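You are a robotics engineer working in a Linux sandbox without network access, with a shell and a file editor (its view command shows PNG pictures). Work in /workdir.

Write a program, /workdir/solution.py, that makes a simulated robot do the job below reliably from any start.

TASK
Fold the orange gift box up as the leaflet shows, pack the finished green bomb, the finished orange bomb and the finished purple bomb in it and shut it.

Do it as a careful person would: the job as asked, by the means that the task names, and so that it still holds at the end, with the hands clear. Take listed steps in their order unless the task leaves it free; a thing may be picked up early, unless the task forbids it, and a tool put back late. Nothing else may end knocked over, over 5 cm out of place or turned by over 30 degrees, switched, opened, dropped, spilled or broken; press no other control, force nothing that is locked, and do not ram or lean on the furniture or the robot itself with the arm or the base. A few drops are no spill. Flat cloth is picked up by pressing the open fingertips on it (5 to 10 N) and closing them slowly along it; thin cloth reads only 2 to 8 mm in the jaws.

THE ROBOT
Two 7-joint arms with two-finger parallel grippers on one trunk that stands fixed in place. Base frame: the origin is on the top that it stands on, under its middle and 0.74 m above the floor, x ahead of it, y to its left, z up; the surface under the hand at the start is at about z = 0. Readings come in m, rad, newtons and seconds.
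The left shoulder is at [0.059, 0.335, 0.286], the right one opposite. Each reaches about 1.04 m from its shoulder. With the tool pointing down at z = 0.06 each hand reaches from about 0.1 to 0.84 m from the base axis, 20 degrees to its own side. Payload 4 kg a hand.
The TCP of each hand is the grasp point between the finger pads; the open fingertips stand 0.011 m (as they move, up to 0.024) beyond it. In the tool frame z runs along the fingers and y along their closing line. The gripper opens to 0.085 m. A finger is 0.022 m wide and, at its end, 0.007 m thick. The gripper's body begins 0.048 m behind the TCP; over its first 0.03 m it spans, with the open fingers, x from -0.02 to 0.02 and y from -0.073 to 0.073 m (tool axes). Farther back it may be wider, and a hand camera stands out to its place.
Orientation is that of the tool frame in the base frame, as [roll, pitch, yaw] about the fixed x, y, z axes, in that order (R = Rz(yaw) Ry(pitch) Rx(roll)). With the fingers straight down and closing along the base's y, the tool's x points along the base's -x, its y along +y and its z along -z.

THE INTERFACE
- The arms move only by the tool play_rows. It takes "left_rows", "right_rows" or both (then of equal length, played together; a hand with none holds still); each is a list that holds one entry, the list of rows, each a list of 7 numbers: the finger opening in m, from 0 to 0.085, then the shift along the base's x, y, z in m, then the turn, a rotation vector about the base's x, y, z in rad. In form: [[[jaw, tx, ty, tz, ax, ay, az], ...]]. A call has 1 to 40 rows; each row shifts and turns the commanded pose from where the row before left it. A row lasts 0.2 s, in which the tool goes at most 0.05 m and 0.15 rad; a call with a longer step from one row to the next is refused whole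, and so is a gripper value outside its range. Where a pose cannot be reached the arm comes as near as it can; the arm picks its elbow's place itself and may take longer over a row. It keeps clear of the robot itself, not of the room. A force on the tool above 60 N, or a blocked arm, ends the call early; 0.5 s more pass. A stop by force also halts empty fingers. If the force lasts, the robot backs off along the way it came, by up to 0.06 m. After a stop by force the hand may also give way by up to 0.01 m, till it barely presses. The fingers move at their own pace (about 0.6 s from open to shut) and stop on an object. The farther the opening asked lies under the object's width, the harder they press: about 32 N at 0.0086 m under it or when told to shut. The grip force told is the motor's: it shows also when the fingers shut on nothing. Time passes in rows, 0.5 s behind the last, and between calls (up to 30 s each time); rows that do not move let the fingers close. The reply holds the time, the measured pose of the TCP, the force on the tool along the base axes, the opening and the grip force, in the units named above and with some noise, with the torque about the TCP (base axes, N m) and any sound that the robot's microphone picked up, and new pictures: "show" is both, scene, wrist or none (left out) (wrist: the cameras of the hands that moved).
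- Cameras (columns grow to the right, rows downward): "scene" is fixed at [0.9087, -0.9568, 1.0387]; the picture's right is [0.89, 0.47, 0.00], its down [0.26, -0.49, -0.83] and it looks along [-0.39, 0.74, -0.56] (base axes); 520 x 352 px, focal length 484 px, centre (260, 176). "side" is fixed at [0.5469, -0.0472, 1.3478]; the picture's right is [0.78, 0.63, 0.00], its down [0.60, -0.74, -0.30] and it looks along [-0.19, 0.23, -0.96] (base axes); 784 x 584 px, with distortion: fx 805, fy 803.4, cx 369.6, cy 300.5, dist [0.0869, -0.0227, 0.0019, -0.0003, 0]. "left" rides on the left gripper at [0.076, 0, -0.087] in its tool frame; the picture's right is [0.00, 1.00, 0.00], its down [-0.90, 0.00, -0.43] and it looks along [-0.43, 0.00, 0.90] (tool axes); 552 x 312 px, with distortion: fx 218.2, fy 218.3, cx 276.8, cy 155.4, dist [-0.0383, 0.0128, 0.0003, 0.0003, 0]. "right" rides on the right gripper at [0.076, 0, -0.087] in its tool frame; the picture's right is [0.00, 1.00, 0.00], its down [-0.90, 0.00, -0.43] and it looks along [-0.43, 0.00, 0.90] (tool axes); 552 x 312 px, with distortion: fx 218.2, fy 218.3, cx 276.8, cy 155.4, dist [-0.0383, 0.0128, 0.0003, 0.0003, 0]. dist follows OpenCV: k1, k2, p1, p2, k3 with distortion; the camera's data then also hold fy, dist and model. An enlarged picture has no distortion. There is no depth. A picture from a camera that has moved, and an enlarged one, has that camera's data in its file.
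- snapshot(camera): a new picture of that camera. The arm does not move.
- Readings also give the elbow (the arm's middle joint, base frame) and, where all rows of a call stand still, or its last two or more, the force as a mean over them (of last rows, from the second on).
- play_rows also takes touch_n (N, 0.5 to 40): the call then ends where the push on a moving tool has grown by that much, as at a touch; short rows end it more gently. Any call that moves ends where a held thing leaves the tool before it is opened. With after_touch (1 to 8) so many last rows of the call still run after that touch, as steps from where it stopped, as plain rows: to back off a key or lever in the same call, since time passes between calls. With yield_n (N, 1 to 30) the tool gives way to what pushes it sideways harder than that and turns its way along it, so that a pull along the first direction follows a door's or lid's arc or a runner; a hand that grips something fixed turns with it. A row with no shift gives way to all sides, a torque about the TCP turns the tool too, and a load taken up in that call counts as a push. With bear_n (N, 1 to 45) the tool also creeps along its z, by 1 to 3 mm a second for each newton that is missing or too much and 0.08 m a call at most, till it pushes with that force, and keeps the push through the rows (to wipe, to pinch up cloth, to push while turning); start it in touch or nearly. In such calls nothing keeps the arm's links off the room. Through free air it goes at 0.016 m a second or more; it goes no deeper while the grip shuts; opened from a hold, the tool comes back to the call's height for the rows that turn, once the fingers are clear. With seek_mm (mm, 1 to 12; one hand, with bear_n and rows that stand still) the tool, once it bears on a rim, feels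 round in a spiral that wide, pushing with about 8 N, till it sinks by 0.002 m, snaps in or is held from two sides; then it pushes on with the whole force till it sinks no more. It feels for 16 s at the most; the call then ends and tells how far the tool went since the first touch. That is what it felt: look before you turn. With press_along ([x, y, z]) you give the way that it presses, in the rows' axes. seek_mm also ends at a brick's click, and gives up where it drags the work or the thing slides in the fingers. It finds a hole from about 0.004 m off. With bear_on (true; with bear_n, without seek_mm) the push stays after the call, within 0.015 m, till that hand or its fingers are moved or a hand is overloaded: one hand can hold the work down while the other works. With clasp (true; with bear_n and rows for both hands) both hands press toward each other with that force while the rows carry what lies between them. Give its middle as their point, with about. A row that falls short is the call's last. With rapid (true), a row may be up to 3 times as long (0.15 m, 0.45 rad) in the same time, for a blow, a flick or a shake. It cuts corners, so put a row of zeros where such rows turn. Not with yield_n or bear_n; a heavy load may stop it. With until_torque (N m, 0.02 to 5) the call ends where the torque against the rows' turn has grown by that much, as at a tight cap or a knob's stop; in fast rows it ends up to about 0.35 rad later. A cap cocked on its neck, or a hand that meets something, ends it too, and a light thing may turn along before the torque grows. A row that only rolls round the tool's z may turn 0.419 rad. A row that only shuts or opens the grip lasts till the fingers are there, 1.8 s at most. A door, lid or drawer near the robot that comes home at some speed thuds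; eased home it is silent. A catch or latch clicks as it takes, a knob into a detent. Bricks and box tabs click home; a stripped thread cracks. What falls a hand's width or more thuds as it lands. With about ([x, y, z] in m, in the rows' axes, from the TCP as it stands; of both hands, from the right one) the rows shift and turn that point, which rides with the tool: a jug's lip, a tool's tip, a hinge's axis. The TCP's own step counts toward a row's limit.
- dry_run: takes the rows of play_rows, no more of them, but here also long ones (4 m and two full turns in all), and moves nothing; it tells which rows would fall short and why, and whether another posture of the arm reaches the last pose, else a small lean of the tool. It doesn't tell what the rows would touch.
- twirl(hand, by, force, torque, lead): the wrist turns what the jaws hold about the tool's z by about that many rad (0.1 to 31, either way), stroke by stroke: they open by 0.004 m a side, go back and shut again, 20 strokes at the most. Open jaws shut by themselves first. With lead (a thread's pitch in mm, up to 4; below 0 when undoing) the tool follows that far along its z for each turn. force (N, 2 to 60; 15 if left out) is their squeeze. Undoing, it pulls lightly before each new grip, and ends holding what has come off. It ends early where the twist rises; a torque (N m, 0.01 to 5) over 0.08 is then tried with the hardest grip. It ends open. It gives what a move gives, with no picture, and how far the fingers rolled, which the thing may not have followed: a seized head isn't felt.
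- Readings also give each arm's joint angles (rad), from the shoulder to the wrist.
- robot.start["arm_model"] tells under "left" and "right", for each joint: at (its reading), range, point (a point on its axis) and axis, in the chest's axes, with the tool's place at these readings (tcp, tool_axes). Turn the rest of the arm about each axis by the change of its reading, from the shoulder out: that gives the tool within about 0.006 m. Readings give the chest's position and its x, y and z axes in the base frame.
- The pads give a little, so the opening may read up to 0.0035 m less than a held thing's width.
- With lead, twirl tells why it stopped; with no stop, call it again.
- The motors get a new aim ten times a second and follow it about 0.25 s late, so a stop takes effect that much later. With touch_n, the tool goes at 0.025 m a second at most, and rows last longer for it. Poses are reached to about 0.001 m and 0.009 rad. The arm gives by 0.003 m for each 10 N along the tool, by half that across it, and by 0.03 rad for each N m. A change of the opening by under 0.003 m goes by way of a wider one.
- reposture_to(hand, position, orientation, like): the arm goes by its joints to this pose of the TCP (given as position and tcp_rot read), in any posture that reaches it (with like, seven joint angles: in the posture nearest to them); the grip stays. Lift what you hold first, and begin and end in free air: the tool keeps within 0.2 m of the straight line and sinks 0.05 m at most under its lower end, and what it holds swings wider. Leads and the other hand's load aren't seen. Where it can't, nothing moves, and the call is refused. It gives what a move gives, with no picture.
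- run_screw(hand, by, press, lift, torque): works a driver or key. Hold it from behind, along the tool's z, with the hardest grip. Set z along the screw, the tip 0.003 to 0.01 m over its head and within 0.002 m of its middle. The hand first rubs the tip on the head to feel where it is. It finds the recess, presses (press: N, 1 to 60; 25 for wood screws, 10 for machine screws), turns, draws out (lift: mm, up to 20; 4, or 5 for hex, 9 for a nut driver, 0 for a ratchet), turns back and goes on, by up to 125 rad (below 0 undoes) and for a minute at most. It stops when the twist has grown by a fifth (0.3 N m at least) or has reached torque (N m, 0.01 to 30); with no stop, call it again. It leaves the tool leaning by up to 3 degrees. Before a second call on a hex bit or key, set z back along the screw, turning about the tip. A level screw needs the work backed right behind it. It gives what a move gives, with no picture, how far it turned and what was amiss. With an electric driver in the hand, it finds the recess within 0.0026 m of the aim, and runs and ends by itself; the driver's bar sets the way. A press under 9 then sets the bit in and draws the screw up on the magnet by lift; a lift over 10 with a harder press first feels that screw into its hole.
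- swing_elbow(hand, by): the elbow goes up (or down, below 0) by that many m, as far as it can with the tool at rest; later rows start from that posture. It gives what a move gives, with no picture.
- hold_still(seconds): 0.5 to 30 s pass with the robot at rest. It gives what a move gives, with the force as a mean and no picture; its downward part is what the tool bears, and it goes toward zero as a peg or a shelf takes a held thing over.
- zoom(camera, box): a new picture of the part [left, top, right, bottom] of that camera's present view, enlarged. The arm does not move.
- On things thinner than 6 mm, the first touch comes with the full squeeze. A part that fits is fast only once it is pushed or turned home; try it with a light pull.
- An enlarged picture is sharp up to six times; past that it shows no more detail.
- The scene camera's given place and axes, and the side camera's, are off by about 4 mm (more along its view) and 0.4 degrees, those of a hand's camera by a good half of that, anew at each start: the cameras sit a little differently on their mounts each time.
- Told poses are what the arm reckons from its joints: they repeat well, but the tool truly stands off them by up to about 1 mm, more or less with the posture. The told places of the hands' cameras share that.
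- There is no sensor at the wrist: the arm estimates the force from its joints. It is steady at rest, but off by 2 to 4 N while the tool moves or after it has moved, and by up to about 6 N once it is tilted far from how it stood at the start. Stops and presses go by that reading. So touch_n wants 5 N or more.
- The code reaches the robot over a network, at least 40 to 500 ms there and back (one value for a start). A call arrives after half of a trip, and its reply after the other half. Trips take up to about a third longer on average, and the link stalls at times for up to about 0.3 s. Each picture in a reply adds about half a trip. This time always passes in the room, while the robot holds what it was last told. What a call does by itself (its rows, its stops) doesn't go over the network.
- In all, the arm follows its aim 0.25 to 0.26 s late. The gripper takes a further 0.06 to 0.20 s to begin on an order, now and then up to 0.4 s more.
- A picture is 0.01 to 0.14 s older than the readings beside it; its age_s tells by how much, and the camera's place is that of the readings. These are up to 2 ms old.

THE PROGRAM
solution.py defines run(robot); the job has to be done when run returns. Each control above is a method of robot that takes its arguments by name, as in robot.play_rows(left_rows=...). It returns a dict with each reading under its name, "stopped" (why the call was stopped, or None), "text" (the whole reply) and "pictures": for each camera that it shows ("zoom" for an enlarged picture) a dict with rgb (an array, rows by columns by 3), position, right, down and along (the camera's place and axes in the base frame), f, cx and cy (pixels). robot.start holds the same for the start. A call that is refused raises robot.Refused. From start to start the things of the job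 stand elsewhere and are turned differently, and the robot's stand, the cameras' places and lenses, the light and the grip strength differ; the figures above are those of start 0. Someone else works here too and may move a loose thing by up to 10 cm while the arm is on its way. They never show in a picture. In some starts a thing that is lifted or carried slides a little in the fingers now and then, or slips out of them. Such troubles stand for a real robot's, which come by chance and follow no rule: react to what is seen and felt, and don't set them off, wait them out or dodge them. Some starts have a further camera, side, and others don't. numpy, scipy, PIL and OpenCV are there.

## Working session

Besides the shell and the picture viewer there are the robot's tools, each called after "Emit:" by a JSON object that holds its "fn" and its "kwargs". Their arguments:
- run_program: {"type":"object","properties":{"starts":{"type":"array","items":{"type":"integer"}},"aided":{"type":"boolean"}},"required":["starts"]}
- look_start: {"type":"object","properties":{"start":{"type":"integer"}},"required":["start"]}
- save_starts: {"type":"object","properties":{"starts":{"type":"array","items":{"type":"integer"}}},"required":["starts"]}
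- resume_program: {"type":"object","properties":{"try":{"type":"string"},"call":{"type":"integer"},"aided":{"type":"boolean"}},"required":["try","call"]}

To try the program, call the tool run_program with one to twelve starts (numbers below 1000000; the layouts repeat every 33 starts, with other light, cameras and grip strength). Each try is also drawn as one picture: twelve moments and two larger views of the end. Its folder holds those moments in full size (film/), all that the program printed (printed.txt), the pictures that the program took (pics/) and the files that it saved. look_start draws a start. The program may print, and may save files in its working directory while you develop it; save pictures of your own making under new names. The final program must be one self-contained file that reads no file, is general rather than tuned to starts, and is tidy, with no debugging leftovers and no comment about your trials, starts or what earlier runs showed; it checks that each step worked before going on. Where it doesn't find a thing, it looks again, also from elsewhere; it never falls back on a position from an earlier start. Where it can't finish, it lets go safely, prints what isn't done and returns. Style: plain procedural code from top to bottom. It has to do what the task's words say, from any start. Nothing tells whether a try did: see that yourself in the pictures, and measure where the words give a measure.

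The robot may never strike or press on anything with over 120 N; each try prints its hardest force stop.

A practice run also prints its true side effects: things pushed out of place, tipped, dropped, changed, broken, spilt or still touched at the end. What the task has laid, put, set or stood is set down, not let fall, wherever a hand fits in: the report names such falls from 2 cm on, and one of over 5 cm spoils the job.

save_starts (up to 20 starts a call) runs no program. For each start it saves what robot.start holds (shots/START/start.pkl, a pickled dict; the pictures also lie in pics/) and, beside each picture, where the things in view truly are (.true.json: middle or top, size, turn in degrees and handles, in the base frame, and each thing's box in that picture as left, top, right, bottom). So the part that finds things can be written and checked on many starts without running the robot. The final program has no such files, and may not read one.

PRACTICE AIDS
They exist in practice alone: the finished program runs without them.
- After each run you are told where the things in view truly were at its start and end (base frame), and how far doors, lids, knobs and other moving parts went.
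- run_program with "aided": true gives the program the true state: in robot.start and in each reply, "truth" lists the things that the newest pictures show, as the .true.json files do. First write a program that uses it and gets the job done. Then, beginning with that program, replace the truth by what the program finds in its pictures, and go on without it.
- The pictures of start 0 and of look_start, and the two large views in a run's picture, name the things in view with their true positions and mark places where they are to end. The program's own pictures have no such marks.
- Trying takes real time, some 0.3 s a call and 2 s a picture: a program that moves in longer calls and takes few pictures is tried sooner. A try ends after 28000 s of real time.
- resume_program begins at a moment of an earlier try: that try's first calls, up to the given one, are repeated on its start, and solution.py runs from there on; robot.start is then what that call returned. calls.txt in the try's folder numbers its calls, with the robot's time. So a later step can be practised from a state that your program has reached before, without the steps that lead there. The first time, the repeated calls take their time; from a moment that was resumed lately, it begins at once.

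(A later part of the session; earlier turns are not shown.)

```bash
cd /workdir && cat src/e_pack.py src/f_shut.py src/g_main.py
```

```text
# ---------------------------------------------------------------- packing

def around_bomb(centre, axes, gap):
    """The pose with the pads' ends just past a bomb's middle."""
    return world_pose(centre + 3.5 * axes[:, 2], axes, gap)


def way_in(X, fwd, gap):
    """The poses that bring a bomb over the front wall and down onto the box's floor."""
    axes = at(1, 0, 0, 0, fwd=fwd)[1]
    return [around_bomb(to_world([X, Y, Z]), axes, gap) for Y, Z in ((-110, 170), (-45, 205), (-8, 138), (-3, 62), (-3, 27))]


def reach_in(side):
    move(arm(side), way_in(0, 0, 50) + way_in(0, 20, 50))


def choose_grip(centre, X):
    """The hand, its lean and its axes at the bomb that suit both the picking and the putting."""
    def worth(choice):
        hand, fwd, axes = choice
        tall = [thing for thing in S.things if thing[1] > 100] + S.robot_parts
        poses = [around_bomb(centre + [0, 0, z], axes, 50) for z in (0, 120)] + way_in(X, fwd, 50)
        swing = abs(split(hand, poses[0])[1] - split(hand, poses[-1])[1])
        return min(40, *(hand_room(hand, *pose[:2], tall) for pose in poses)) - 0.5 * fwd - 0.03 * swing - 0.01 * abs(centre[1] - SHOULDER[hand][1])

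    return max(((hand, fwd, turn(z=yaw) @ at(1, 0, 0, 0, fwd=fwd)[1]) for hand in HANDS for fwd in (0, 10, 20) for yaw in range(-180, 180, 10)), key=worth)


def holds_bomb(hand):
    return 46 < measured(hand)[2] < 56 and S.last[hand + '_grip_force'] > 1.5


def in_box(centre):
    X, Y, _ = to_box(centre)
    return abs(X) < 100 and abs(Y) < 48


def find_again(colour):
    """Look for a bomb from above. One that was let go over the box and is not seen anywhere else lies in it."""
    last = S.bombs[colour]
    for x, y in [(last[0] + 60, last[1])] + [(440, 0), (300, 280), (300, -280)] * (not in_box(last)):
        centre, fit = seek_bomb(views_from_above(x, y), colour, last)
        dbg_bomb(colour, centre, fit)
        if fit > 0.35:
            S.bombs[colour] = centre
            break
    else:
        if not in_box(last):
            raise Failed(f'the {colour} bomb is not to be seen')
    note_things()


def pick_up(colour, hand, axes):
    """Home in on a bomb, close on it gently and lift it. Returns the pose in which it was gripped."""
    for height in (170, 60):
        for _ in range(3):
            aimed = S.bombs[colour]
            move(hand, [around_bomb(aimed + [0, 0, height], axes, 72)])
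            centre, fit = seek_bomb([take_view(hand)], colour, aimed)
            dbg_bomb(colour, centre, fit)
            if fit < 0.35:
                raise Failed(f'the {colour} bomb is no longer where it was')
            S.bombs[colour] = centre
            if np.linalg.norm(centre - aimed) < 10:
                break
    move(hand, [around_bomb(centre + [0, 0, 45], axes, 72), (around_bomb(centre, axes, 72), 5), (around_bomb(centre, axes, 56), 3)])
    for gap in (52, 48, 45):
        move(hand, [(shifted(S.aim[hand], gap=gap), 4)])
        dbg('closed %s' % S.last[hand + '_grip_force'], hand)
        if S.last[hand + '_grip_force'] > 3:
            break
    gripped = S.aim[hand]
    if not holds_bomb(hand) or move(hand, [(shifted(gripped, dz=15), 3), shifted(gripped, dz=115)], carrying=True):
        raise Failed(f'the {colour} bomb was not picked up')
    return gripped


def put_in(colour, hand, fwd, X, gripped):
    """Carry the held bomb over the box, look at the box once more and set the bomb down in it; if that cannot be done, put it back."""
    def carry_to(poses, step):
        lost = move(hand, poses, step=step, carrying=True) or not holds_bomb(hand)
        S.bombs[colour] = measured(hand)[0]
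        if lost:
            raise Failed(f'the {colour} bomb slipped')

    gap = gripped[2]
    try:
        carry_to(way_in(X, fwd, gap)[:2], 30)
        look([hand])
        path = way_in(X, fwd, gap)
        carry_to([path[2], path[3], (path[4], 6)], 25)
    except Failed:
        if holds_bomb(hand):
            carry_to([shifted(S.aim[hand], dz=200 - S.aim[hand][0][2]), shifted(gripped, dz=115), shifted(gripped, dz=15), (gripped, 3)], 25)
        raise
    dbg('down', hand)
    move(hand, [(shifted(path[4], gap=gap + 6), 3), shifted(path[2], gap=gap + 6)])


def pack(colour, side):
    """Set a bomb down near the box's middle, slide it to that side (0: leave it there) and see that it is inside."""
    def finger(X, Z):
        return at(side, X, 0, Z, fwd=fwd, y=-7)

    hand, fwd, axes = choose_grip(S.bombs[colour], 15 * side)
    dbg('grip %s %s %s %.0f' % (colour, hand, fwd, angle_of(*axes[:2, 0])))
    play([{other(hand): park(other(hand))}, {hand: shifted(S.aim[hand], dz=max(240 - S.aim[hand][0][2], 0))}])
    if not in_box(S.bombs[colour]):
        put_in(colour, hand, fwd, 15 * side, pick_up(colour, hand, axes))
    if side:
        move(hand, [finger(-25, 135), finger(-25, 17), (finger(31, 17), 10), finger(20, 17), finger(0, 135)])
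    move(hand, [way_in(0, fwd, 0)[1]])
    find_again(colour)
    if in_box(S.bombs[colour]):
        del S.bombs[colour]


# ---------------------------------------------------------------- shutting
# The hand of `side` works on the lid, while a fingertip of the other hand backs the box.

def backstop(side, X, Y):
    return at(-side, X, Y, 44, lean=62, fwd=-11, x=11)


def way_behind(side):
    return [at(-side, 200, -20, 100, lean=58), backstop(side, 160, 68), backstop(side, 66, 68)]


def on_tuck(lid, tuck, s):
    """Y and Z of the spot on the tuck's outer face that lies s from its crease."""
    a = lid + tuck
    return np.array([53 - 98.9 * sin(lid) - s * sin(a) + 1.25 * cos(a), 69.45 + 98.9 * cos(lid) + s * cos(a) + 1.25 * sin(a)])


def bend_lid(side, lid0, tuck0):
    """Bring the lid forward and the tuck in with one fingertip, on the tuck's end and then on its face, and hold them so."""
    def finger(a):
        tuck = np.interp(a, [lid0 + tuck0, max(lid0 + tuck0 + 10, 60), 90, 140], [tuck0, 75, 93, 121])
        fwd = np.interp(a, [40, 110, 160], [-28, 0, 8])
        s, x = (63, 10) if a - fwd < 90 else (42, -11)
        return at(side, -50, *on_tuck(a - tuck, tuck, s), lean=5, fwd=fwd, x=x)

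    hand, stopper, first, way = arm(side), arm(-side), lid0 + tuck0, way_behind(side)
    play([{hand: at(side, 200, -40, 260), stopper: way[0]}, {hand: at(side, -50, -10, 270, lean=5), stopper: way[1]}])
    move(hand, [shifted(finger(first - 12), dz=40)] + [(finger(first - a), 2) for a in (12, 8, 4, 0)]
         + [finger(a) for a in np.arange(first + 3, 101, 3)])
    dbg('upright', hand)
    play([{stopper: way[2]}, {stopper: backstop(side, 66, 53), 'rows': 5}] + [{hand: finger(a)} for a in range(102, 167, 3)] + [{'rows': 30}])
    dbg('bent', hand)
    move(hand, [(at(side, -50, -85, 110, lean=5), 10), at(side, -45, -90, 180, lean=5), at(side, 100, -80, 220, lean=8)])
    play([{stopper: pose} for pose in way[::-1]] + [{hand: ready(side), stopper: ready(-side)}])


def shut_lid(side, lid0, tuck0):
    """With the open hand astride the lid's edge, the front finger guides the tuck inside the front wall and the rear one presses the lid home."""
    def astride(front, rear):
        span = np.subtract(rear, front)
        return at(side, -35, *(front + span / 2), yaw=0, lean=3, fwd=angle_of(*span), gap=np.hypot(*span))

    def guiding(lid, tuck, s, gap=84):
        fwd = np.interp(lid + tuck, [90, 170, 187], [-10, 12, 20])
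        return astride(on_tuck(lid, tuck, s), on_tuck(lid, tuck, s) + gap * np.array([cos(fwd), sin(fwd)]))

    def on_lid(lid):
        return np.array([51 - 43 * sin(lid) + 1.25 * cos(lid), 69.45 + 43 * cos(lid) + 1.25 * sin(lid)])

    hand, stopper, way, entry = arm(side), arm(-side), way_behind(side), min(max(lid0, 48), 62)
    start = guiding(min(lid0, 62) - 4, tuck0 - 10, 45)
    play([{hand: at(side, 100, -40, 240, yaw=0, gap=84), stopper: way[0]}, {hand: shifted(start, dz=220 - start[0][2]), stopper: way[1]},
          {stopper: way[2]}, {stopper: backstop(side, 66, 53), 'rows': 5}, {hand: start}])
    move(hand, [guiding(min(lid0, 62) * (1 - t * t) + entry * t * t, tuck0 + (121 - tuck0) * t, 45 - 9 * t) for t in np.linspace(0, 1, 22)])
    dbg('entry', hand)
    move(hand, [guiding(lid, 121, 36, 84 - 30 * t) for t, lid in zip(np.linspace(0, 1, 10), np.linspace(entry, 65, 10))])
    dbg('inside', hand)
    move(hand, [(astride([-62, 77], on_lid(68)), 8)])
    dbg('handed over', hand)
    move(hand, [(astride([-68, 72], on_lid(84)), 6), (astride([-68, 64], on_lid(96)), 6)])
    dbg('home', hand)
    move(hand, [(astride([-51, 63], on_lid(96)), 6), (astride([-51, 63], on_lid(96)), 40)])
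    dbg('held', hand)
    move(hand, [(astride([-64, 64], on_lid(96)), 4), (astride([-64, 85], [8, 85]), 8), astride([-64, 160], [8, 160])])
    play([{stopper: pose} for pose in way[::-1]] + [{hand: ready(side), stopper: ready(-side)}])


# ---------------------------------------------------------------- the job

def held(hold, steps, hoped):
    """Hold the box down, see where exactly it lies, do the steps, let go and see whether the creases have come to the hoped angles."""
    before = S.box
    hold[0](*hold[1:])
    S.hoped = {'floor': 0} if angle('floor') > 4 else {}
    look([other(S.holder[0])])
    if apart(before, S.box) > 11:
        raise Failed('the box is no longer where it was')
    S.hoped = hoped
    for step, *arguments in steps:
        step(*arguments)
    let_go()
    look()


def withdraw():
    """Open the fingers a little, take both hands straight up and away."""
    S.holder = None
    for hand in HANDS:
        for _ in range(2):
            sync(hand)
            opened = shifted(S.aim[hand], gap=min(measured(hand)[2] + 12, 85))
            try:
                move(hand, [(opened, 3), shifted(opened, dz=max(290 - opened[0][2], 0))], step=15, roughly=True)
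                break
            except Failed as why:
                dbg_log('withdraw', hand, why)
                continue
    go_home()


def until(done, what, attempt, tries=4):
    """Repeat an attempt, which is told its number, until its result is seen."""
    for number in range(tries):
        if done():
            return
        try:
            attempt(number)
        except Failed as why:
            print(f'Trouble in {what}: {why}')
            dbg('FAILED %s: %s' % (what, why))
            withdraw()
            look_from_above()
        dbg('== ' + what)
    if not done():
        raise Failed(what)


def ears(sides, ends, to):
    return {('ear', side, end): to for side in sides for end in ends}


def raise_walls():
    """Stand the back and the front wall up. Returns the side of the box that the farther arm works on."""
    rooms = {side: room_for([(hold_back_wall, -side), (crease_front_wall, -side, 6), (crease_back_wall, -side), (hold_side_flap, side),
                             (stand_back_wall, side), (fold_back_wall, side, 159), (fold_front_wall, side, 158)],
                            [{}, {'back': 25}, {'back': 60}, {'back': 155, 'lid': -10}]) for side in (1, -1)}
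    side = max(rooms, key=lambda side: best_place(rooms[side])[2])

    def front_crease(number):
        make_room(rooms[side])
        held((hold_back_wall, -side), [(crease_front_wall, -side, 6 + 1.5 * number)], {'front': 19})

    def back_crease(number):
        make_room(rooms[side], False)
        held((hold_back_wall, -side), [(crease_back_wall, -side)], {'front': 22, 'back': 23, 'floor': 23})

    def back_wall(number):
        make_room(rooms[side], False)
        steps = [(stand_back_wall, side)] * int(angle('back') < 50) + [(fold_back_wall, side, 158 + 2 * number)]
        held((hold_side_flap, side), steps, {'back': 92, 'lid': 0, **ears((1, -1), [1], -22)})

    def front_wall(number):
        S.angles['floor'] = 0
        make_room(rooms[side], False)
        held((hold_side_flap, side), [(fold_front_wall, side, 157 + 2 * number)], {'front': 89, **ears((1, -1), [-1], -13)})

    until(lambda: angle('front') > 9, 'creasing the front wall', front_crease, 5)
    until(lambda: angle('back') > 11, 'creasing the back wall', back_crease)
    until(lambda: angle('back') > 86.5, 'standing the back wall up', back_wall)
    until(lambda: angle('front') > 82, 'standing the front wall up', front_wall)
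    return side


def turn_ears_in(side):
    def open_ends():
        return [end for end in (1, -1) if angle(('ear', side, end)) < 78]

    def attempt(number):
        hold, step = (hold_floor, side), (fold_ears, side, {end: 165 + 3 * number for end in open_ends()})
        make_room(room_for([hold, step], [S.angles]))
        held(hold, [step], {'front': 84, 'back': 83, **ears([side], (1, -1), 93)})

    until(lambda: not open_ends(), 'turning the ears in', attempt)


def make_side_wall(side):
    hold, outer, top, inner = (hold_floor, side, 36, 16, 4), ('outer', side), ('top', side), ('inner', side)
    room = room_for([hold, (crease_side, side, 7), (square_front_wall, side), (square_back_wall, side, 88), (roll_side, side, False)],
                    [S.angles, {**S.angles, outer: 50}])

    def crease(number):
        make_room(room)
        held(hold, [(crease_side, side, 7 + 1.5 * number)], {outer: 12, top: 3, inner: 3})

    def walls_square():
        return angle('front') > 85.5 and abs(angle('back') - 88.7) < 2.6

    def square(number):
        make_room(room, False)
        aim = 88.5 + number * (2 if angle('back') < 88.7 else -4)
        held(hold, [(square_front_wall, side)] * int(angle('front') < 87) + [(square_back_wall, side, aim)], {'front': 89, 'back': 89})

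    def rolled():
        return S.clicked and angle(outer) > 80 and angle(top) + angle(inner) > 150

    def roll(number):
        if angle(outer) < 35 and (angle(('outer', -side)) < 80 or not walls_square()):
            for count in range(3):
                square(count)
                if walls_square():
                    break
        make_room(room, False)
        held(hold, [(roll_side, side, angle(outer) > 35)], {outer: 90, top: 84, inner: 95})

    until(lambda: folded(S.angles)[inner][:, 2].max() > 22, 'creasing a side flap', crease, 5)
    until(rolled, 'rolling a side wall', roll, 3)
    S.angles.update({outer: 90, top: 84, inner: 95})


def turn_wing_in(side):
    def attempt(number):
        hold, step = (hold_floor, side, 22, 50), (fold_wing, side, 171 + 2 * number)
        make_room(room_for([hold, step], [S.angles]))
        held(hold, [step], {('wing', side): 100})

    until(lambda: angle(('wing', side)) > 80, 'turning a wing in', attempt)


def bend_tuck(side):
    def attempt(number):
        hold, step = (hold_floor, side, 22, 50), (crease_tuck, side)
        make_room(room_for([hold, step], [S.angles, {**S.angles, 'lid': -58}]))
        held(hold, [step], {'back': 87, 'lid': -24, 'tuck': 45})

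    until(lambda: angle('tuck') > 28, 'creasing the tuck', attempt, 2)


def pack_and_shut():
    rooms = {side: room_for([(reach_in, 1), (reach_in, -1), (bend_lid, side, -28, 45), (shut_lid, side, 25, 68)], [S.angles])
             for side in (1, -1)}
    side = max(rooms, key=lambda side: best_place(rooms[side])[2])
    for colour, place in (('green', 1), ('orange', -1), ('purple', 0)):
        def attempt(number):
            if number:
                find_again(colour)
            if not in_box(S.bombs[colour]):
                make_room(rooms[side])
            pack(colour, place)

        until(lambda: colour not in S.bombs, f'packing the {colour} bomb', attempt, 6)

    def lid():
        return angle('lid') + angle('back') - 90

    def bend(number):
        make_room(rooms[side])
        S.hoped = {'back': 90, 'lid': 28, 'tuck': 68}
        bend_lid(side, lid(), angle('tuck'))
        look()

    def shut(number):
        until(lambda: lid() > 8 and angle('tuck') > 55, 'bending the lid forward', bend, 3)
        make_room(rooms[side], False)
        S.hoped = {'lid': 90, 'tuck': 88}
        shut_lid(side, lid(), angle('tuck'))
        look()

    until(lambda: lid() > 83, 'shutting the lid', shut)


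def run(robot):
    begin(robot)
    try:
        go_home()
        survey()
        side = raise_walls()
        turn_ears_in(side)
        turn_ears_in(-side)
        make_side_wall(-side)
        make_side_wall(side)
        turn_wing_in(side)
        turn_wing_in(-side)
        bend_tuck(-side)
        pack_and_shut()
        print('The box is folded, packed and shut.')
    except Failed as why:
        print('Not done:', why, 'and all that follows it.')
        withdraw()
    dbg_end()
```

```bash
cd /workdir && cat src/c_see.py src/c_track.py
```

```text
# ---------------------------------------------------------------- maps of the table

CELL = 4.
MAP_X, MAP_Y = np.meshgrid(np.arange(-300, 800, CELL), np.arange(-850, 850, CELL), indexing='ij')


def on_map(values, x, y):
    i = np.clip(np.rint((x - MAP_X[0, 0]) / CELL).astype(int), 0, MAP_X.shape[0] - 1)
    j = np.clip(np.rint((y - MAP_Y[0, 0]) / CELL).astype(int), 0, MAP_X.shape[1] - 1)
    return values[i, j]


def distance_from(region):
    """Each cell's distance from a region, below zero inside it."""
    return CELL * (ndimage.distance_transform_edt(~region) - ndimage.distance_transform_edt(region))


def disc(x, y, radius):
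    return np.hypot(MAP_X - x, MAP_Y - y) - radius


# ---------------------------------------------------------------- pictures

def project(view, points):
    """Pixel columns, rows and depths of points in the base frame."""
    local = (points - view.place) @ view.axes
    depth = np.maximum(local[..., 2], 15)
    return view.cx + view.f * local[..., 0] / depth, view.cy + view.f * local[..., 1] / depth, depth


def pixel(image, u, v, outside=0):
    """The image's values at these places."""
    u, v = np.rint(u).astype(int), np.rint(v).astype(int)
    inside = (u >= 0) & (u < image.shape[1]) & (v >= 0) & (v < image.shape[0])
    return np.where(inside, image[v * inside, u * inside], outside)


def aim_camera(view, mount):
    """Correct the camera's told pose by a shift and a turn in its own axes."""
    place, axes = view.told
    view.place, view.axes = place + axes @ mount[:3], axes @ turn(*mount[3:])


def robot_balls(hand):
    """Balls (x, y, z, radius) that cover what a hand's camera may see of the robot."""
    def link(a, b, radius):
        return np.linspace([*a, radius], [*b, radius], 12)

    tcp, axes, gap = measured(other(hand))
    balls = np.concatenate([HAND_BALLS, [[0, side * gap / 2, z, 24] for side in (1, -1) for z in (15, 40)]])
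    parts = [np.c_[tcp + (balls[:, :3] * [1, 1, -1] + [0, 0, 24]) @ axes.T, balls[:, 3]], link([0, 0, 20], [0, 0, 500], 35)]
    for name in HANDS:
        parts += [link(SHOULDER[name] * [1, 1, 0.1], SHOULDER[name], 55), link(SHOULDER[name], 1000 * np.array(S.last[name + '_elbow']), 55)]
    return np.concatenate(parts)


def unhidden(view):
    """The pixels that the robot does not hide."""
    v, u = np.indices(view.rgb.shape[:2])
    aside = abs(u - view.cx) - 1.9 * measured(view.hand)[2] / 2
    free = (v < 180 + 0.6 * np.maximum(aside - 35, 0)) & (v < 286)
    if holds_bomb(view.hand):
        free &= np.hypot(u - view.cx, v - 205) > 62
    else:
        free |= (aside < -12) & (v < 286)
    free, balls = (free & (view.rgb.sum(-1) > 0)).astype(np.uint8), robot_balls(view.hand)
    for u, v, depth, radius in zip(*project(view, balls[:, :3]), balls[:, 3]):
        if depth > 60:
            cv2.circle(free, (int(u), int(v)), int(view.f * (radius + 8) / depth), 0, -1)
    return cv2.erode(free, np.ones((3, 3), np.uint8)) > 0


def read_colours(view):
    """Measure the picture's colours against the bare table's and tell card (1) from what is surely no card (-1)."""
    v, u = np.indices(view.free.shape)
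    rays = np.stack([u - view.cx, v - view.cy, 0 * u + view.f], -1) @ view.axes.T
    spots = view.place - rays * view.place[2] / np.minimum(rays[..., 2:], -1)
    over_table = on_map(S.table, spots[..., 0], spots[..., 1]) > 5
    colours = view.rgb[over_table & view.free]
    if len(colours) < 500:
        raise Failed('the table is not in view')
    blueness = colours[:, 2] / (colours[:, 0] + 20)
    view.colour = cv2.GaussianBlur(view.rgb / np.median(colours[blueness >= np.quantile(blueness, 0.6)], 0), (0, 0), 0.6) + 0.01
    red, green, blue = np.moveaxis(view.colour, -1, 0)
    card = (green < 0.68 * red) & (blue < 0.47 * red) & (red > 0.3)
    clear = ((green > 0.74 * red) | (blue > 0.6 * red)) & (red > 0.35)
    view.card = (card.astype(np.float32) - clear) * view.free
    standing = np.clip((0.475 - green / red) / 0.05, -1, 1) * (view.card > 0)  # card that stands upright shows a deeper orange
    view.evidence = np.float32(np.dstack([np.where(over_table, view.card, np.minimum(view.card, 0)), 0.6 * standing * over_table]))
    view.chroma, view.shade = (red - blue) / (red + blue + 0.1), np.log(red)


def take_view(hand):
    """A new picture of a hand's camera, without distortion."""
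    shot = dbg_snap(S.robot.snapshot(camera=hand))['pictures'][hand]
    dbg_shot(hand, shot)
    lens = np.array([[shot['f'], 0, shot['cx']], [0, shot.get('fy', shot['f']), shot['cy']], [0, 0, 1]])
    even = np.array([[shot['f'], 0, shot['cx']], [0, shot['f'], shot['cy']], [0, 0, 1]])
    view = SimpleNamespace(hand=hand, f=shot['f'], cx=shot['cx'], cy=shot['cy'],
                           told=(1000 * np.array(shot['position']), np.array([shot['right'], shot['down'], shot['along']]).T),
                           rgb=cv2.undistort(np.float32(shot['rgb']), lens, np.array(shot.get('dist', np.zeros(5))), None, even))
    aim_camera(view, S.mounts[hand])
    view.free = unhidden(view)
    read_colours(view)
    return view


# ---------------------------------------------------------------- following the box

NAMES = list(PANELS)
MOVED_BY = np.array([[hangs_on(panel, crease) for crease in NAMES] for panel in NAMES])


def make_rims():
    """Points along the panels' outlines (panel, place, direction, way out), and each panel's sides as half planes."""
    rims, sides = [], []
    for index, name in enumerate(NAMES):
        outline = np.array([[x, y, 0.] for x, y in PANELS[name][3]])
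        points, directions = along_outline(outline, 9)
        outward = np.cross(directions, [0, 0, 1])
        outward *= np.sign(((points - outline.mean(0)) * outward).sum(1))[:, None]
        rims.append(np.c_[np.full(len(points), index), points, directions, outward])
        sides.append(np.resize(np.unique(np.c_[outward[:, :2], (points * outward).sum(1)].round(3), axis=0), (8, 3)))
    rims = np.concatenate(rims)
    return rims[:, 0].astype(int), rims[:, 1:4], rims[:, 4:7], rims[:, 7:], np.array(sides)


RIM_PANEL, RIM_POINT, RIM_ALONG, RIM_OUT, PANEL_SIDES = make_rims()


def posed(box, angles):
    """The panels' axes and shifts in the base frame."""
    axes, shifts = frames(angles)
    return turn(z=box[2]) @ axes, to_world(shifts, box)


def first_hit(view, pose, points):
    """How far behind each point its ray from the camera first meets the card."""
    axes, shifts = pose
    start = np.einsum('kj,kji->ki', view.place - shifts, axes)[:, None]
    rays = (points - view.place) @ axes
    share = -start[..., 2] / (rays[..., 2] + 1e-9)
    spots = start[..., :2] + share[..., None] * rays[..., :2]
    met = (spots @ PANEL_SIDES[..., :2].transpose(0, 2, 1) < PANEL_SIDES[:, None, :, 2] + 0.5).all(-1) & (share > 0)
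    return (np.where(met, share, np.inf).min(0) - 1) * np.linalg.norm(points - view.place, axis=1)


def rims_seen(view, pose, which=slice(None)):
    """The rim points' places, their ways out across the line of sight, and how far behind them the next card is."""
    axes, shifts = pose[0][RIM_PANEL[which]], pose[1][RIM_PANEL[which]]
    points, along, outward = (np.einsum('nij,nj->ni', axes, part[which]) for part in (RIM_POINT, RIM_ALONG, RIM_OUT))
    across = np.cross(points + shifts - view.place, along)
    across *= np.sign((across * outward).sum(1, keepdims=True)) / (np.linalg.norm(across, axis=1, keepdims=True) + 1e-9)
    points += shifts + HALF_CARD * axes[..., 2] * np.sign((across * axes[..., 2]).sum(1, keepdims=True))
    return points, across, np.minimum(first_hit(view, pose, points + 1.5 * across), first_hit(view, pose, points + 6 * across))


def across_picture(view, points, across):
    """Where points lie in the picture, the direction of `across` there, and the pixels that a millimetre along it makes."""
    u, v, _ = project(view, points)
    normal = (across @ view.axes)[:, :2]
    length = np.linalg.norm(normal, axis=1)
    return u, v, normal / length[:, None], view.f / ((points - view.place) @ view.axes[:, 2] * length)


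def measure_outline(view, pose, reach):
    """Measure, in pixels, how far the card's edges lie from the model's: by colour against the table, else by shading.

    Returns the rim points found, their places, ways out, pixels a mm and distances, and how many of the outline's points were met and sought."""
    points, across, behind = rims_seen(view, pose)
    u, v, normal, scale = across_picture(view, points, across)
    offsets = np.arange(-reach - 3, reach + 3.1, 0.5)
    us, vs = np.float32(u[:, None] + offsets * normal[:, :1]), np.float32(v[:, None] + offsets * normal[:, 1:])
    chroma, shade = (cv2.remap(image, us, vs, cv2.INTER_LINEAR) for image in (view.chroma, view.shade))
    card, free = pixel(view.card, us, vs), pixel(view.free, us, vs, False)
    inside = (card[:, :-12] > 0) & free[:, 6:-6] & free[:, 12:]
    against_table = inside & (card[:, 12:] < 0) & np.isinf(behind)[:, None]
    shaded = ~against_table.any(1, keepdims=True) & (reach < 6)
    step = np.where(shaded, abs(shade[:, 4:-8] - shade[:, 8:-4]) / 2, chroma[:, 4:-8] - chroma[:, 8:-4])
    edges = np.where(shaded, inside, against_table)
    best = np.clip((step * edges / (1 + (offsets[6:-6] / reach) ** 2)).argmax(1), 1, step.shape[1] - 2)
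    before, peak, after = (step[np.arange(len(best)), best + shift] for shift in (-1, 0, 1))
    distance = offsets[6 + best] + 0.5 * np.clip((before - after) / np.minimum(2 * (before - 2 * peak + after), -1e-6), -1, 1)
    shown = (behind > 8) & (scale > 0) & free[:, len(offsets) // 2]
    found, sought = shown & edges[np.arange(len(best)), best] & (peak > 0.08), shown & np.isinf(behind)
    return np.flatnonzero(found), points[found], across[found], scale[found], distance[found], (found & sought & (abs(distance) < 1.5)).sum(), sought.sum()


def refine(views, box, angles, play_of, mount_play=(0.5, 0.05)):
    """Fit the box's pose, the creases (each within its play) and the cameras' mounts to the card's outline in the views.

    Returns these and the share of the outline that was met."""
    start = np.array([*box, *(angles.get(name, 0) for name in NAMES), *S.mounts['left'], *S.mounts['right']], float)
    stiffness = 1 / np.array([50, 50, 20, *(play_of[name] for name in NAMES), *np.tile(np.repeat(mount_play, 3), 2)]) ** 2
    state, mount_at = start.copy(), {'left': slice(-12, -6), 'right': slice(-6, None)}
    hinges, hinge_axes = (np.array([[*PANELS[name][part], 0.] for name in NAMES]) for part in (1, 2))
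    for reach in (12, 12, 8, 8, 5, 5, 3, 3, 3):
        pose = posed(state[:3], dict(zip(NAMES, state[3:])))
        hinge, hinge_axis = np.einsum('kij,kj->ki', pose[0], hinges) + pose[1], np.einsum('kij,kj->ki', pose[0], hinge_axes)
        normal, pull, met, total = np.diag(stiffness), stiffness * (start - state), 0, 0
        for view in views:
            aim_camera(view, state[mount_at[view.hand]])
            rim, points, across, scale, distance, hits, sought = measure_outline(view, pose, reach)
            slope = np.zeros((len(rim), len(state)))
            slope[:, :2] = across[:, :2]
            slope[:, 2] = np.radians(np.cross(points - [*state[:2], 0], across)[:, 2])
            slope[:, 3:-12] = np.radians((np.cross(points[:, None] - hinge, across[:, None]) * hinge_axis).sum(-1)) * MOVED_BY[RIM_PANEL[rim]]
            slope[:, mount_at[view.hand]] = -np.c_[across @ view.axes, np.radians(np.cross(points - view.place, across) @ view.axes)]
            slope *= scale[:, None]
            weight = 1 / (1 + (3.5 * distance / reach) ** 2)
            normal += (slope.T * weight) @ slope
            pull += (slope.T * weight) @ distance
            met, total = met + hits, total + sought
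        state += np.linalg.solve(normal, pull)
    return state[:3], dict(zip(NAMES, state[3:])), {hand: state[mount_at[hand]] for hand in HANDS}, met / max(total, 1)


def drawn_card(view, pose):
    """The model as a picture: where there is card, and whether it stands (1) or lies (-1) there."""
    image = np.zeros(view.evidence.shape, np.float32)
    outlines = [(np.array(PANELS[name][3]) @ axes[:, :2].T + shift, axes[:, 2]) for name, axes, shift in zip(NAMES, *pose)]
    for outline, normal in sorted(outlines, key=lambda panel: panel[0][:, 2].mean()):
        u, v, _ = project(view, outline)
        upward = normal[2] * np.sign(normal @ (view.place - outline[0]))
        cv2.fillConvexPoly(image, np.int32(np.c_[u, v] * 8), (1, float(np.interp(upward, [0.3, 0.85], [1, -1]))), shift=3)
    return image


def near_card(view, pixels):
    return cv2.dilate(drawn_card(view, posed(S.box, S.angles))[..., 0], np.ones((2 * pixels + 1,) * 2, np.uint8)) > 0


def likeness(views, box, angles):
    """How well a shape agrees with the views."""
    pose = posed(box, angles)
    return sum(np.vdot(view.evidence, drawn_card(view, pose)) for view in views)


def seek_box(views, box, angles, reach, swing, unsure=()):
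    """A few poses near `box` in which the panels that do not hang on an unsure crease lie well on card."""
    def best_of(boxes, points):
        spots = np.stack(np.broadcast_arrays(*placed_at(points, boxes), points[:, 2]), -1)
        cover = sum(pixel(view.evidence[..., 0], *project(view, spots)[:2]).mean(-1) for view in views)
        return cover.max(), boxes[cover.argmax()]

    outlines = [outline for name, outline in folded(angles).items() if not any(hangs_on(name, crease) for crease in unsure if crease != 'floor')]
    inner, outer = (np.concatenate([share * along_outline(outline, spacing)[0] + (1 - share) * outline.mean(0) for outline in outlines])
                    for share, spacing in ((0.65, 45), (0.93, 28)))
    shifts, near = np.arange(-reach, reach + 1, 10 + reach / 50), np.arange(-16, 17, 4)
    covers, boxes = zip(*[best_of(box + lattice(shifts, shifts, [yaw]), inner) for yaw in np.arange(-swing, swing + 1, 6)])
    peaks = np.flatnonzero(covers == ndimage.maximum_filter1d(covers, 5))
    return [best_of(boxes[peak] + lattice(near, near, np.arange(-8, 9, 2)), outer)[1] for peak in sorted(peaks, key=lambda peak: -covers[peak])[:5]]


def seek_creases(views, box, angles, hoped):
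    """The angles of the creases in `hoped` that suit the views best, searched from where they were and from where they should be."""
    turns = [{name: 1} for name in hoped if name != 'floor']
    turns += [{name: 1, child: way} for name in hoped for child in hoped if PANELS[child][0] == name for way in [1 if name == 'floor' else -1]]

    def worth(shape):
        return likeness(views, box, shape) - 1.5 * sum(min(abs(shape[name] - hoped[name]), 40) for name in hoped)

    def climbed(angles):
        for steps in (np.arange(-120, 121, 6), np.arange(-18, 19, 3), np.arange(-4, 5)):
            for ways in turns:
                tries = [{**angles, **{name: angles[name] + way * step for name, way in ways.items()}} for step in sorted(steps, key=abs)]
                angles = max((shape for shape in tries if all(RANGES[name][0] <= shape[name] <= RANGES[name][1] for name in ways) or shape == angles),
                             key=worth)
        return angles

    return max(climbed({**angles, **hoped}), climbed(angles), key=worth) if hoped else angles


RANGES = {name: (-60, 125) if name[0] in ('ear', 'wing') or name in ('lid', 'tuck') else (0, 45 if name == 'floor' else 112) for name in NAMES}


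def follow(views, reach=130):
    """Find the box's pose anew, and the angles of the creases in S.hoped. Tells whether the outline then fits the pictures."""
    def fitted(box):
        fit = refine(views, box, seek_creases(views, box, angles, hoped), play_of)
        return refine(views, fit[0], seek_creases(views, fit[0], angles, {name: fit[1][name] for name in hoped}), play_of) if hoped else fit

    angles, hoped = {name: angle(name) for name in NAMES}, S.hoped
    play_of = {name: 15 if name in hoped else 0.01 if name == 'floor' else 2.5 for name in NAMES}
    fits = [fitted(S.box)]
    if fits[0][3] < 0.72:
        fits += [fitted(box) for box in seek_box(views, S.box, angles, reach, min(0.45 * reach, 180), hoped)[:3]]
    box, found, _, met = max(fits, key=lambda fit: fit[3])
    if met > 0.58:
        loose = ('front', 'back', 'lid') if found['back'] > 50 else ()
        S.box, S.angles, S.hoped = box, {name: found[name] if name in hoped or name in loose else angles[name] for name in NAMES}, {}
    dbg_seen('look', met, hoped)
    return met > 0.58
```

```bash
cd /workdir && cat src/c_view.py src/dev.py watch.py mk.sh mock.py lg.py
```

```text
# ---------------------------------------------------------------- the table and what stands on it

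def from_above(views, image_of):
    """A map of the table's plane: the mean of an image over the views that show each cell, and their number."""
    total, count = 0, 0
    for view in views:
        u, v, _ = project(view, np.stack([MAP_X, MAP_Y, 0 * MAP_X], -1))
        total, count = total + pixel(image_of(view) * view.free, u, v), count + pixel(view.free, u, v, False)
    return total / np.maximum(count, 1), count


def find_table(views):
    """Take the rectangle that holds the most cells of the table's colour and the fewest others."""
    def best_span(sums):
        rise = np.r_[0, np.cumsum(sums)]
        end = (rise - np.minimum.accumulate(rise)).argmax()
        return slice(rise[:end + 1].argmin(), end)

    def rectangle(yaw):
        cells = [np.rint((cos(a) * MAP_X + sin(a) * MAP_Y)[::2, ::2] / 8 + 150).astype(int) for a in (yaw, yaw + 90)]
        turned, across = np.bincount((300 * cells[0] + cells[1]).ravel(), votes[::2, ::2].ravel(), 90000).reshape(300, 300), slice(110, 190)
        for _ in range(3):
            along = best_span(turned[:, across].sum(1))
            across = best_span(turned[along].sum(0))
        return turned[along, across].sum(), yaw, along, across

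    votes, _ = from_above(views, lambda view: np.where((abs(view.chroma) < 0.1) & (view.shade > -0.8), 1, np.where(view.card > 0, -0.3, -1)))
    _, yaw, *spans = max(map(rectangle, range(-45, 45)), key=lambda found: found[0])
    inside = [abs((cos(a) * MAP_X + sin(a) * MAP_Y) / 8 + 150.5 - (span.start + span.stop) / 2) < (span.stop - span.start) / 2
              for a, span in zip((yaw, yaw + 90), spans)]
    S.table = -distance_from(inside[0] & inside[1])


def bomb_pixels(view, colour):
    """1 where the picture has the bomb's colour, -1 where it has not, 0 where it cannot tell."""
    red, green, blue = np.moveaxis(view.colour, -1, 0)
    if colour == 'orange':
        return view.card * ~near_card(view, 3)
    mine = (green > 1.2 * red) & (green > 1.2 * blue) if colour == 'green' else (blue > 1.35 * green) & (red > 1.1 * green)
    return (2. * (mine & (view.colour.sum(-1) > 0.3)) - 1) * view.free


def seek_bomb(views, colour, near=None):
    """The best place for a ball of that colour, with other colours around it, and how well it fits (up to 1)."""
    def fits(places):
        heights = BOMB_RADIUS + np.where(on_map(S.board, *places.T) < 0, BOARD_HEIGHT, 0)
        centres, total, count = np.c_[places, heights], 0, 0
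        for view, image in zip(views, images):
            rays = centres - view.place
            right = np.cross(view.axes[:, 1], rays)
            right, down = (way / np.linalg.norm(way, axis=1, keepdims=True) for way in (right, np.cross(rays, right)))
            seen = pixel(image, *project(view, centres[:, None] + ring[:, :1] * right[:, None] + ring[:, 1:] * down[:, None])[:2])
            total, count = total + seen @ signs, count + abs(seen) @ abs(signs)
        return centres, total / (count + 0.2 * len(views)) - (0 if near is None else np.linalg.norm(centres[:, :2] - near[:2], axis=1) / 1500)

    ring = BOMB_RADIUS * np.array([[share * cos(a), share * sin(a)] for share in (0.6, 0.88, 1.12, 1.3) for a in range(0, 360, 20)])
    signs, images = np.repeat([1, 1, -1, -1], 18) / 72, [bomb_pixels(view, colour) for view in views]
    places = np.stack([MAP_X, MAP_Y, 0 * MAP_X + 32], -1)[(S.table > -10) & (S.leaflet > -20)]
    places = places[sum(pixel(ndimage.maximum_filter(image, 5), *project(view, places)[:2]) for view, image in zip(views, images)) > 0, :2]
    if not len(places):
        return None, 0
    centres, scores = fits(places)
    centres, scores = fits(centres[scores.argmax(), :2] + lattice(range(-6, 7), range(-6, 7)))
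    return centres[scores.argmax()], scores.max()


def find_leaflet(views):
    """The distances from the leaflet, which is known by its orange drawings."""
    drawn, count = from_above(views, lambda view: (view.chroma > 0.2) & ~near_card(view, 6))
    drawn = ndimage.binary_opening((drawn > 0.22) & (count > 0) & (S.table > 25) & (S.board > 60), iterations=2)
    if not drawn.any():
        return disc(0, 0, -1000)
    groups, _ = ndimage.label(distance_from(drawn) < 70)
    cells = np.argwhere(drawn & (groups == np.bincount(groups[drawn]).argmax()))
    return distance_from(cv2.fillConvexPoly(np.zeros(drawn.shape, np.uint8), cv2.convexHull(np.int32(cells[:, ::-1])), 1) > 0) - 25


def note_things():
    """List what the hands and the card must keep clear of, each as a map of distances and a height."""
    S.things = [(S.board, BOARD_HEIGHT + 1), (S.leaflet, 280)] + [(disc(*centre[:2], 30), 74) for centre in S.bombs.values() if not in_box(centre)]


def find_things(views):
    """Find the bombs, the board under them and the leaflet. Tells whether all bombs were seen."""
    S.board, S.leaflet, found = disc(0, 0, np.inf), disc(0, 0, -1000), {}
    for colour in ('green', 'purple', 'orange'):
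        found[colour], fit = seek_bomb(views, colour, np.mean([*found.values()], 0) if colour == 'orange' else None)
        dbg_log(colour, found[colour], '%.2f' % fit)
        if fit < 0.35:
            return False
    a, b = max(((a, b) for a in found.values() for b in found.values()), key=lambda ends: np.linalg.norm(ends[0] - ends[1]))
    X, Y, _ = np.moveaxis(to_box(np.stack([MAP_X, MAP_Y, 0 * MAP_X], -1), [*(a + b)[:2] / 2, angle_of(*(b - a)[:2])]), -1, 0)
    S.bombs, S.board = found, distance_from((abs(X) < 50 + np.linalg.norm(b - a) / 2) & (abs(Y) < 60))
    S.leaflet = find_leaflet(views)
    note_things()
    return True


# ---------------------------------------------------------------- looking

def views_from_above(x, y, yaw=0):
    play([{hand: world_pose([np.clip(x, 300, 450), np.clip(y, -280, 280) + side * 150, 380], pointing_down(side * yaw), 85)
           for hand, side in zip(HANDS, (1, -1))}])
    return [take_view(hand) for hand in HANDS]


def survey():
    """Find the table, the flat blank and the other things, and learn from the blank how the cameras sit on the hands."""
    def fitted(views, box):
        return refine(views, box, {}, dict.fromkeys(NAMES, 0.01), (2.5, 0.25))

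    S.robot_parts = [(np.min([disc(*SHOULDER[hand][:2], 55) for hand in HANDS] + [disc(0, 0, 35)], 0), 400)]
    for x, y in ((440, 0), (400, 200), (400, -200)):
        S.table, S.mounts = -disc(150, 0, 380), {hand: np.zeros(6) for hand in HANDS}
        views = views_from_above(x, y)
        find_table(views)
        for view in views:
            read_colours(view)
        box, _, _, met = max((fitted(views, box) for box in seek_box(views, np.array([300., 0, 0]), {}, 400, 180)), key=lambda fit: fit[3])
        if met < 0.5:
            continue
        x, y, _ = to_world([0, 59, 0], box)
        for yaw in (60, -60, 0):
            views += views_from_above(x + 45 * cos(yaw), y, yaw)
        S.box, _, S.mounts, met = fitted(views, box)
        find_table(views)
        dbg_seen('survey', met)
        if met > 0.7 and find_things(views):
            return
    raise Failed('finding the blank and the bombs')


def look(hands=HANDS):
    """See where the box is and what the creases that were worked on have come to."""
    if not follow([take_view(hand) for hand in hands]):
        raise Failed('the box is not as expected')


def look_from_above():
    """Find the box from above, if need be from several places. Returns the views."""
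    x, y, _ = to_world([0, 59, 0])
    for spot, reach in (((x + 45, y), 130), ((x, y, 50), 200), ((440, 0), 400), ((400, 200), 400), ((400, -200), 400)):
        views = views_from_above(*spot)
        if follow(views, reach):
            return views
        S.hoped = {**S.angles, **S.hoped}
    raise Failed('finding the box again')
# ---- development only
import builtins
np.set_printoptions(precision=1,suppress=True,linewidth=200)
_log=open('log.txt','w'); T={}; ONLY=[]; CAM={}
def log(*a): builtins.print(*a,file=_log); _log.flush()
def dbg_note(r):
    for l in (r.get('text') or '').split('\n'):
        if 'click' in l or 'thud' in l or 'crack' in l: log('  SOUND',l[:200])
    t=r.get('truth')
    if t:
        if isinstance(t,dict): t=t.get('things',t)
        for x in t: T[x['name'].replace('orange gift box ','')]=x
    return r
def dbg_stop(why):
    if ('changed by' not in why and ('held thing' not in why or S.bombs and A().get('TF',0)>30)) or 'other arm' in why: log('  STOP',why[:200], [l for l in S.last['text'].split('\n') if 'short' in l][0][:300] if 'reach' in why else '')
def A(): return {''.join(w[0] for w in k.split()).upper():v['now'] for k,v in T.items() if 'now' in v and (not ONLY or ''.join(w[0] for w in k.split()).upper() in ONLY)}
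def brief():
    if 'orange gift box' not in T: return ''
    b=T['orange gift box']
    return f"[{b['centre'][0]*1000:.0f} {b['centre'][1]*1000:.0f} {b['yaw']:.0f}"+(f" t{b['tilt']}" if b['tilt'] else '')+'] '+' '.join(f'{k}={v:.0f}' for k,v in sorted(A().items()) if abs(v)>1.5)
def dbg(t,h=None,q=False):
    if S.rehearsal is not None: return
    s=''
    if h:
        s=f"{h[0]} {tip(h).round(0)} F{force(h).round(0)} g{measured(h)[2]:.0f}".replace('. ',' ').replace('.]',']')
        if q: s+=' q'+str(np.degrees(S.last[h+'_joint angles']).round().astype(int))
    log(t,' '.join(s.split()),brief())
def true_box():
    t=T['orange gift box']; S.box=np.array([t['centre'][0]*1000,t['centre'][1]*1000,t['yaw']],float)
def dbg_all():
    r=dbg_note(S.robot.snapshot(camera='side')); CAM['side']=r['pictures']['side']
def dbg_look(X=0,Y=0,Z=60,half=200,cam='scene'):
    if cam not in CAM: CAM[cam]=(S.robot.start.get('pictures') or {}).get(cam) or S.robot.snapshot(camera=cam)['pictures'][cam]
    c=CAM[cam]; P=to_world([X,Y,Z])/1000-c['position']; z=P@c['along']
    u=c['cx']+c['f']*(P@c['right'])/z; v=c['cy']+c['f']*(P@c['down'])/z
    H,W=c['rgb'].shape[:2]; a=half/1000*c['f']/z; b=a*H/W
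    dbg_note(S.robot.zoom(camera=cam,box=[int(max(0,u-a)),int(max(0,v-b)),int(min(W,u+a)),int(min(H,v+b))]))
def dbg_view(*a,**k): pass
def dbg_save(n): pass
LOCAL=False
def dbg_quiet():
    if not LOCAL: S.robot.zoom(camera='left',box=[270,0,280,6])
# ---- development: compares what is seen with the truth, records pictures
import pickle
TNAMES={'front':'front wall','back':'back wall','lid':'lid','tuck':'tuck flap'}
for _s,_n in((1,'right'),(-1,'left')):
    TNAMES.update({('ear',_s,1):_n+' back ear',('ear',_s,-1):_n+' front ear',('wing',_s):_n+' lid wing',('outer',_s):_n+' outer wall',('top',_s):_n+' wall top',('inner',_s):_n+' inner wall'})
SHOTS=[]
def short(n): return n[:2].upper() if isinstance(n,str) else n[0][0].upper()+''.join('+' if k>0 else '-' for k in n[1:])
def true_state():
    if 'orange gift box' not in T: return None
    t=T['orange gift box']
    return dict(box=np.array([t['centre'][0]*1000,t['centre'][1]*1000,t['yaw']],float),tilt=t['tilt'],angles={k:T[n]['now'] for k,n in TNAMES.items() if n in T},
        bombs={c:1000*np.array(T[f'finished {c} bomb']['centre']) for c in('green','orange','purple') if f'finished {c} bomb' in T})
def dbg_log(*a): log(' ',*a)
def dbg_snap(r): return dbg_note(r)
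def dbg_shot(hand,shot):
    p=dict(shot); p['rgb']=cv2.imencode('.png',np.asarray(p['rgb']))[1]
    with open('shots.pkl','ab') as f: pickle.dump(dict(hand=hand,pic=p,last={k:v for k,v in S.last.items() if k not in('pictures','truth')},truth=true_state(),
        box=S.box,angles=dict(S.angles),hoped=dict(S.hoped),mounts=dict(S.mounts),bombs=dict(S.bombs),holder=bool(S.holder)),f)
    SHOTS.append(hand)
def dbg_seen(tag,met,hoped=()):
    t=true_state(); s=f'  #{len(SHOTS)} {tag} {met:.2f} t={S.last["clock"]:.0f}'
    if t:
        e=S.box-t['box']-[*(turn(z=t['box'][2])@[0,-51*(1-cos(t['tilt'])),0])[:2],0]; e[2]=wrap(e[2]); ta={**t['angles'],'floor':t['tilt']}
        s+=f' err{e} '+' '.join('%s=%.0f/%.0f'%(short(k),angle(k),ta.get(k,np.nan)) for k in hoped)
    else: s+=f' {S.box} '+' '.join('%s=%.0f'%(short(k),angle(k)) for k in hoped)
    if tag=='survey': s+=str([np.r_[m[:3],10*m[3:]] for m in S.mounts.values()]).replace('array','')
    log(s)
def dbg_bomb(colour,centre,fit):
    t=true_state(); log(f'  #{len(SHOTS)} bomb {colour} {fit:.2f}',centre,'err',centre-t['bombs'][colour] if t and centre is not None and colour in t['bombs'] else '')
def dbg_end():
    dbg('end'); t=true_state(); log('clock',S.last['clock'],t and {c:to_box(p,t['box']).round() for c,p in t['bombs'].items()})
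    if S.box is not None: dbg_look(0,0,50,170); dbg_quiet()
#!/bin/bash
# development build: sources + dev helpers + experiment
cat src/[a-y]_*.py src/dev.py "$@" > solution.py; python3 -m py_compile solution.py
"""kinematic dry test of the flow: mock.py RUN (survey from recorded pictures, everything after it as hoped)"""
import sys,pickle,time
from recs import load
exec(open('solution.py').read())
R=load(sys.argv[1])
class Mock:
    class Refused(Exception): pass
    def __init__(s):
        s.p={h:[np.array([.38,k*.33,.32]),pointing_down(0),.085] for h,k in zip(HANDS,(1,-1))}; s.t=0; s.n=0; s.ball={h:False for h in HANDS}; s.start=s.reply(); s.rec=None
    def reply(s,stopped=None):
        r=dict(stopped=stopped,text='click',clock=s.t)
        for h,(p,ax,g) in s.p.items():
            reach=1000*p-WRIST_BACK*ax[:,2]-SHOULDER[h]; L=np.linalg.norm(reach); out=reach/L; up=np.array([0,0,1])-out*out[2]; run=(UPPER_ARM**2-FOREARM**2+L*L)/2/L
            ball=.044<g<.0485
            r.update({h+'_position':p,h+'_tcp_rot':Rotation.from_matrix(ax).as_euler('xyz'),h+'_finger_gap':.05 if ball else g,h+'_grip_force':5*ball,h+'_contact_force':[0,0,0],
                      h+'_elbow':(SHOULDER[h]+run*out+up/np.linalg.norm(up)*np.sqrt(max(UPPER_ARM**2-run**2,0)))/1000})
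        return r
    def play_rows(s,touch_n=None,left_rows=None,right_rows=None,**k):
        for h,rows in zip(HANDS,(left_rows,right_rows)):
            for r in (rows or [[]])[0]:
                assert np.linalg.norm(r[1:4])<=.05 and np.linalg.norm(r[4:])<=.15 and 0<=r[0]<=.085,r
                s.p[h]=[s.p[h][0]+r[1:4],Rotation.from_rotvec(r[4:]).as_matrix()@s.p[h][1],r[0]]
        s.t+=.5+.2*len((left_rows or right_rows)[0]); return s.reply('changed by' if touch_n else None)
    def hold_still(s,seconds): s.t+=seconds; return s.reply()
    def reposture_to(s,hand,position,**k): s.p[hand][:2]=np.array(position),pointing_down(0); return s.reply()
    def snapshot(s,camera):
        s.n+=1; return {'pictures':{camera:R[min((s.n-1)//2,3)]['pics'][camera]}}
    def zoom(s,**k): return {}
def dbg_look(*a): pass
def dbg_shot(*a): SHOTS.append(0)
_survey=survey
def survey():
    _survey()
    global follow,seek_bomb,take_view
    def follow(v,reach=0): S.angles={**S.angles,**S.hoped}; S.hoped={}; log('look',S.last['clock']); return True
    def seek_bomb(v,c,near): return near,(0 if in_box(near) else .7)
    def take_view(h): SHOTS.append(0)
t=time.time(); run(Mock()); print('cpu',time.time()-t,'clock',S.last['clock'],'pictures',len(SHOTS))
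"""lg.py RUN START [from-pattern] [keys]: condensed log; only angles that changed by >=2 since last shown"""
import sys,re
run,st=sys.argv[1:3]; frm=sys.argv[3] if len(sys.argv)>3 else ''; skip=sys.argv[4] if len(sys.argv)>4 else '^hold|^room \\d+, 0 at|^touched|^at |^closed|^ear|^edge'
on=not frm; last={}; lb=''
for l in open(f'runs/{run}_start{st}/log.txt'):
    l=re.sub(r'\s+',' ',l).replace('. ',' ').replace('.]',']').replace('[ ','[').strip()
    if frm and re.search(frm,l): on=True
    if not on or re.search(skip,l): continue
    a={k:int(v) for k,v in re.findall(r' ([A-Z]{1,3})=(-?\d+)',l)}; l=re.sub(r' [A-Z]{1,3}=-?\d+','',l)
    m=re.search(r' \[[-\d t]+\]$',l)
    if m:
        ch={k:a.get(k,0) for k in {*a,*last} if abs(a.get(k,0)-last.get(k,0))>=(2 if k in('BW','FW','L','TF') else 4)}; last.update(ch)
        if m.group(0)==lb: l=l[:m.start()]
        lb=m.group(0); l+=''.join(f' {k}={v}' for k,v in sorted(ch.items()))
    print(l[:230])
t=open(f'runs/{run}_start{st}/printed.txt').read()
if 'Traceback' in t: print(t[t.index('Traceback'):][-700:])
```

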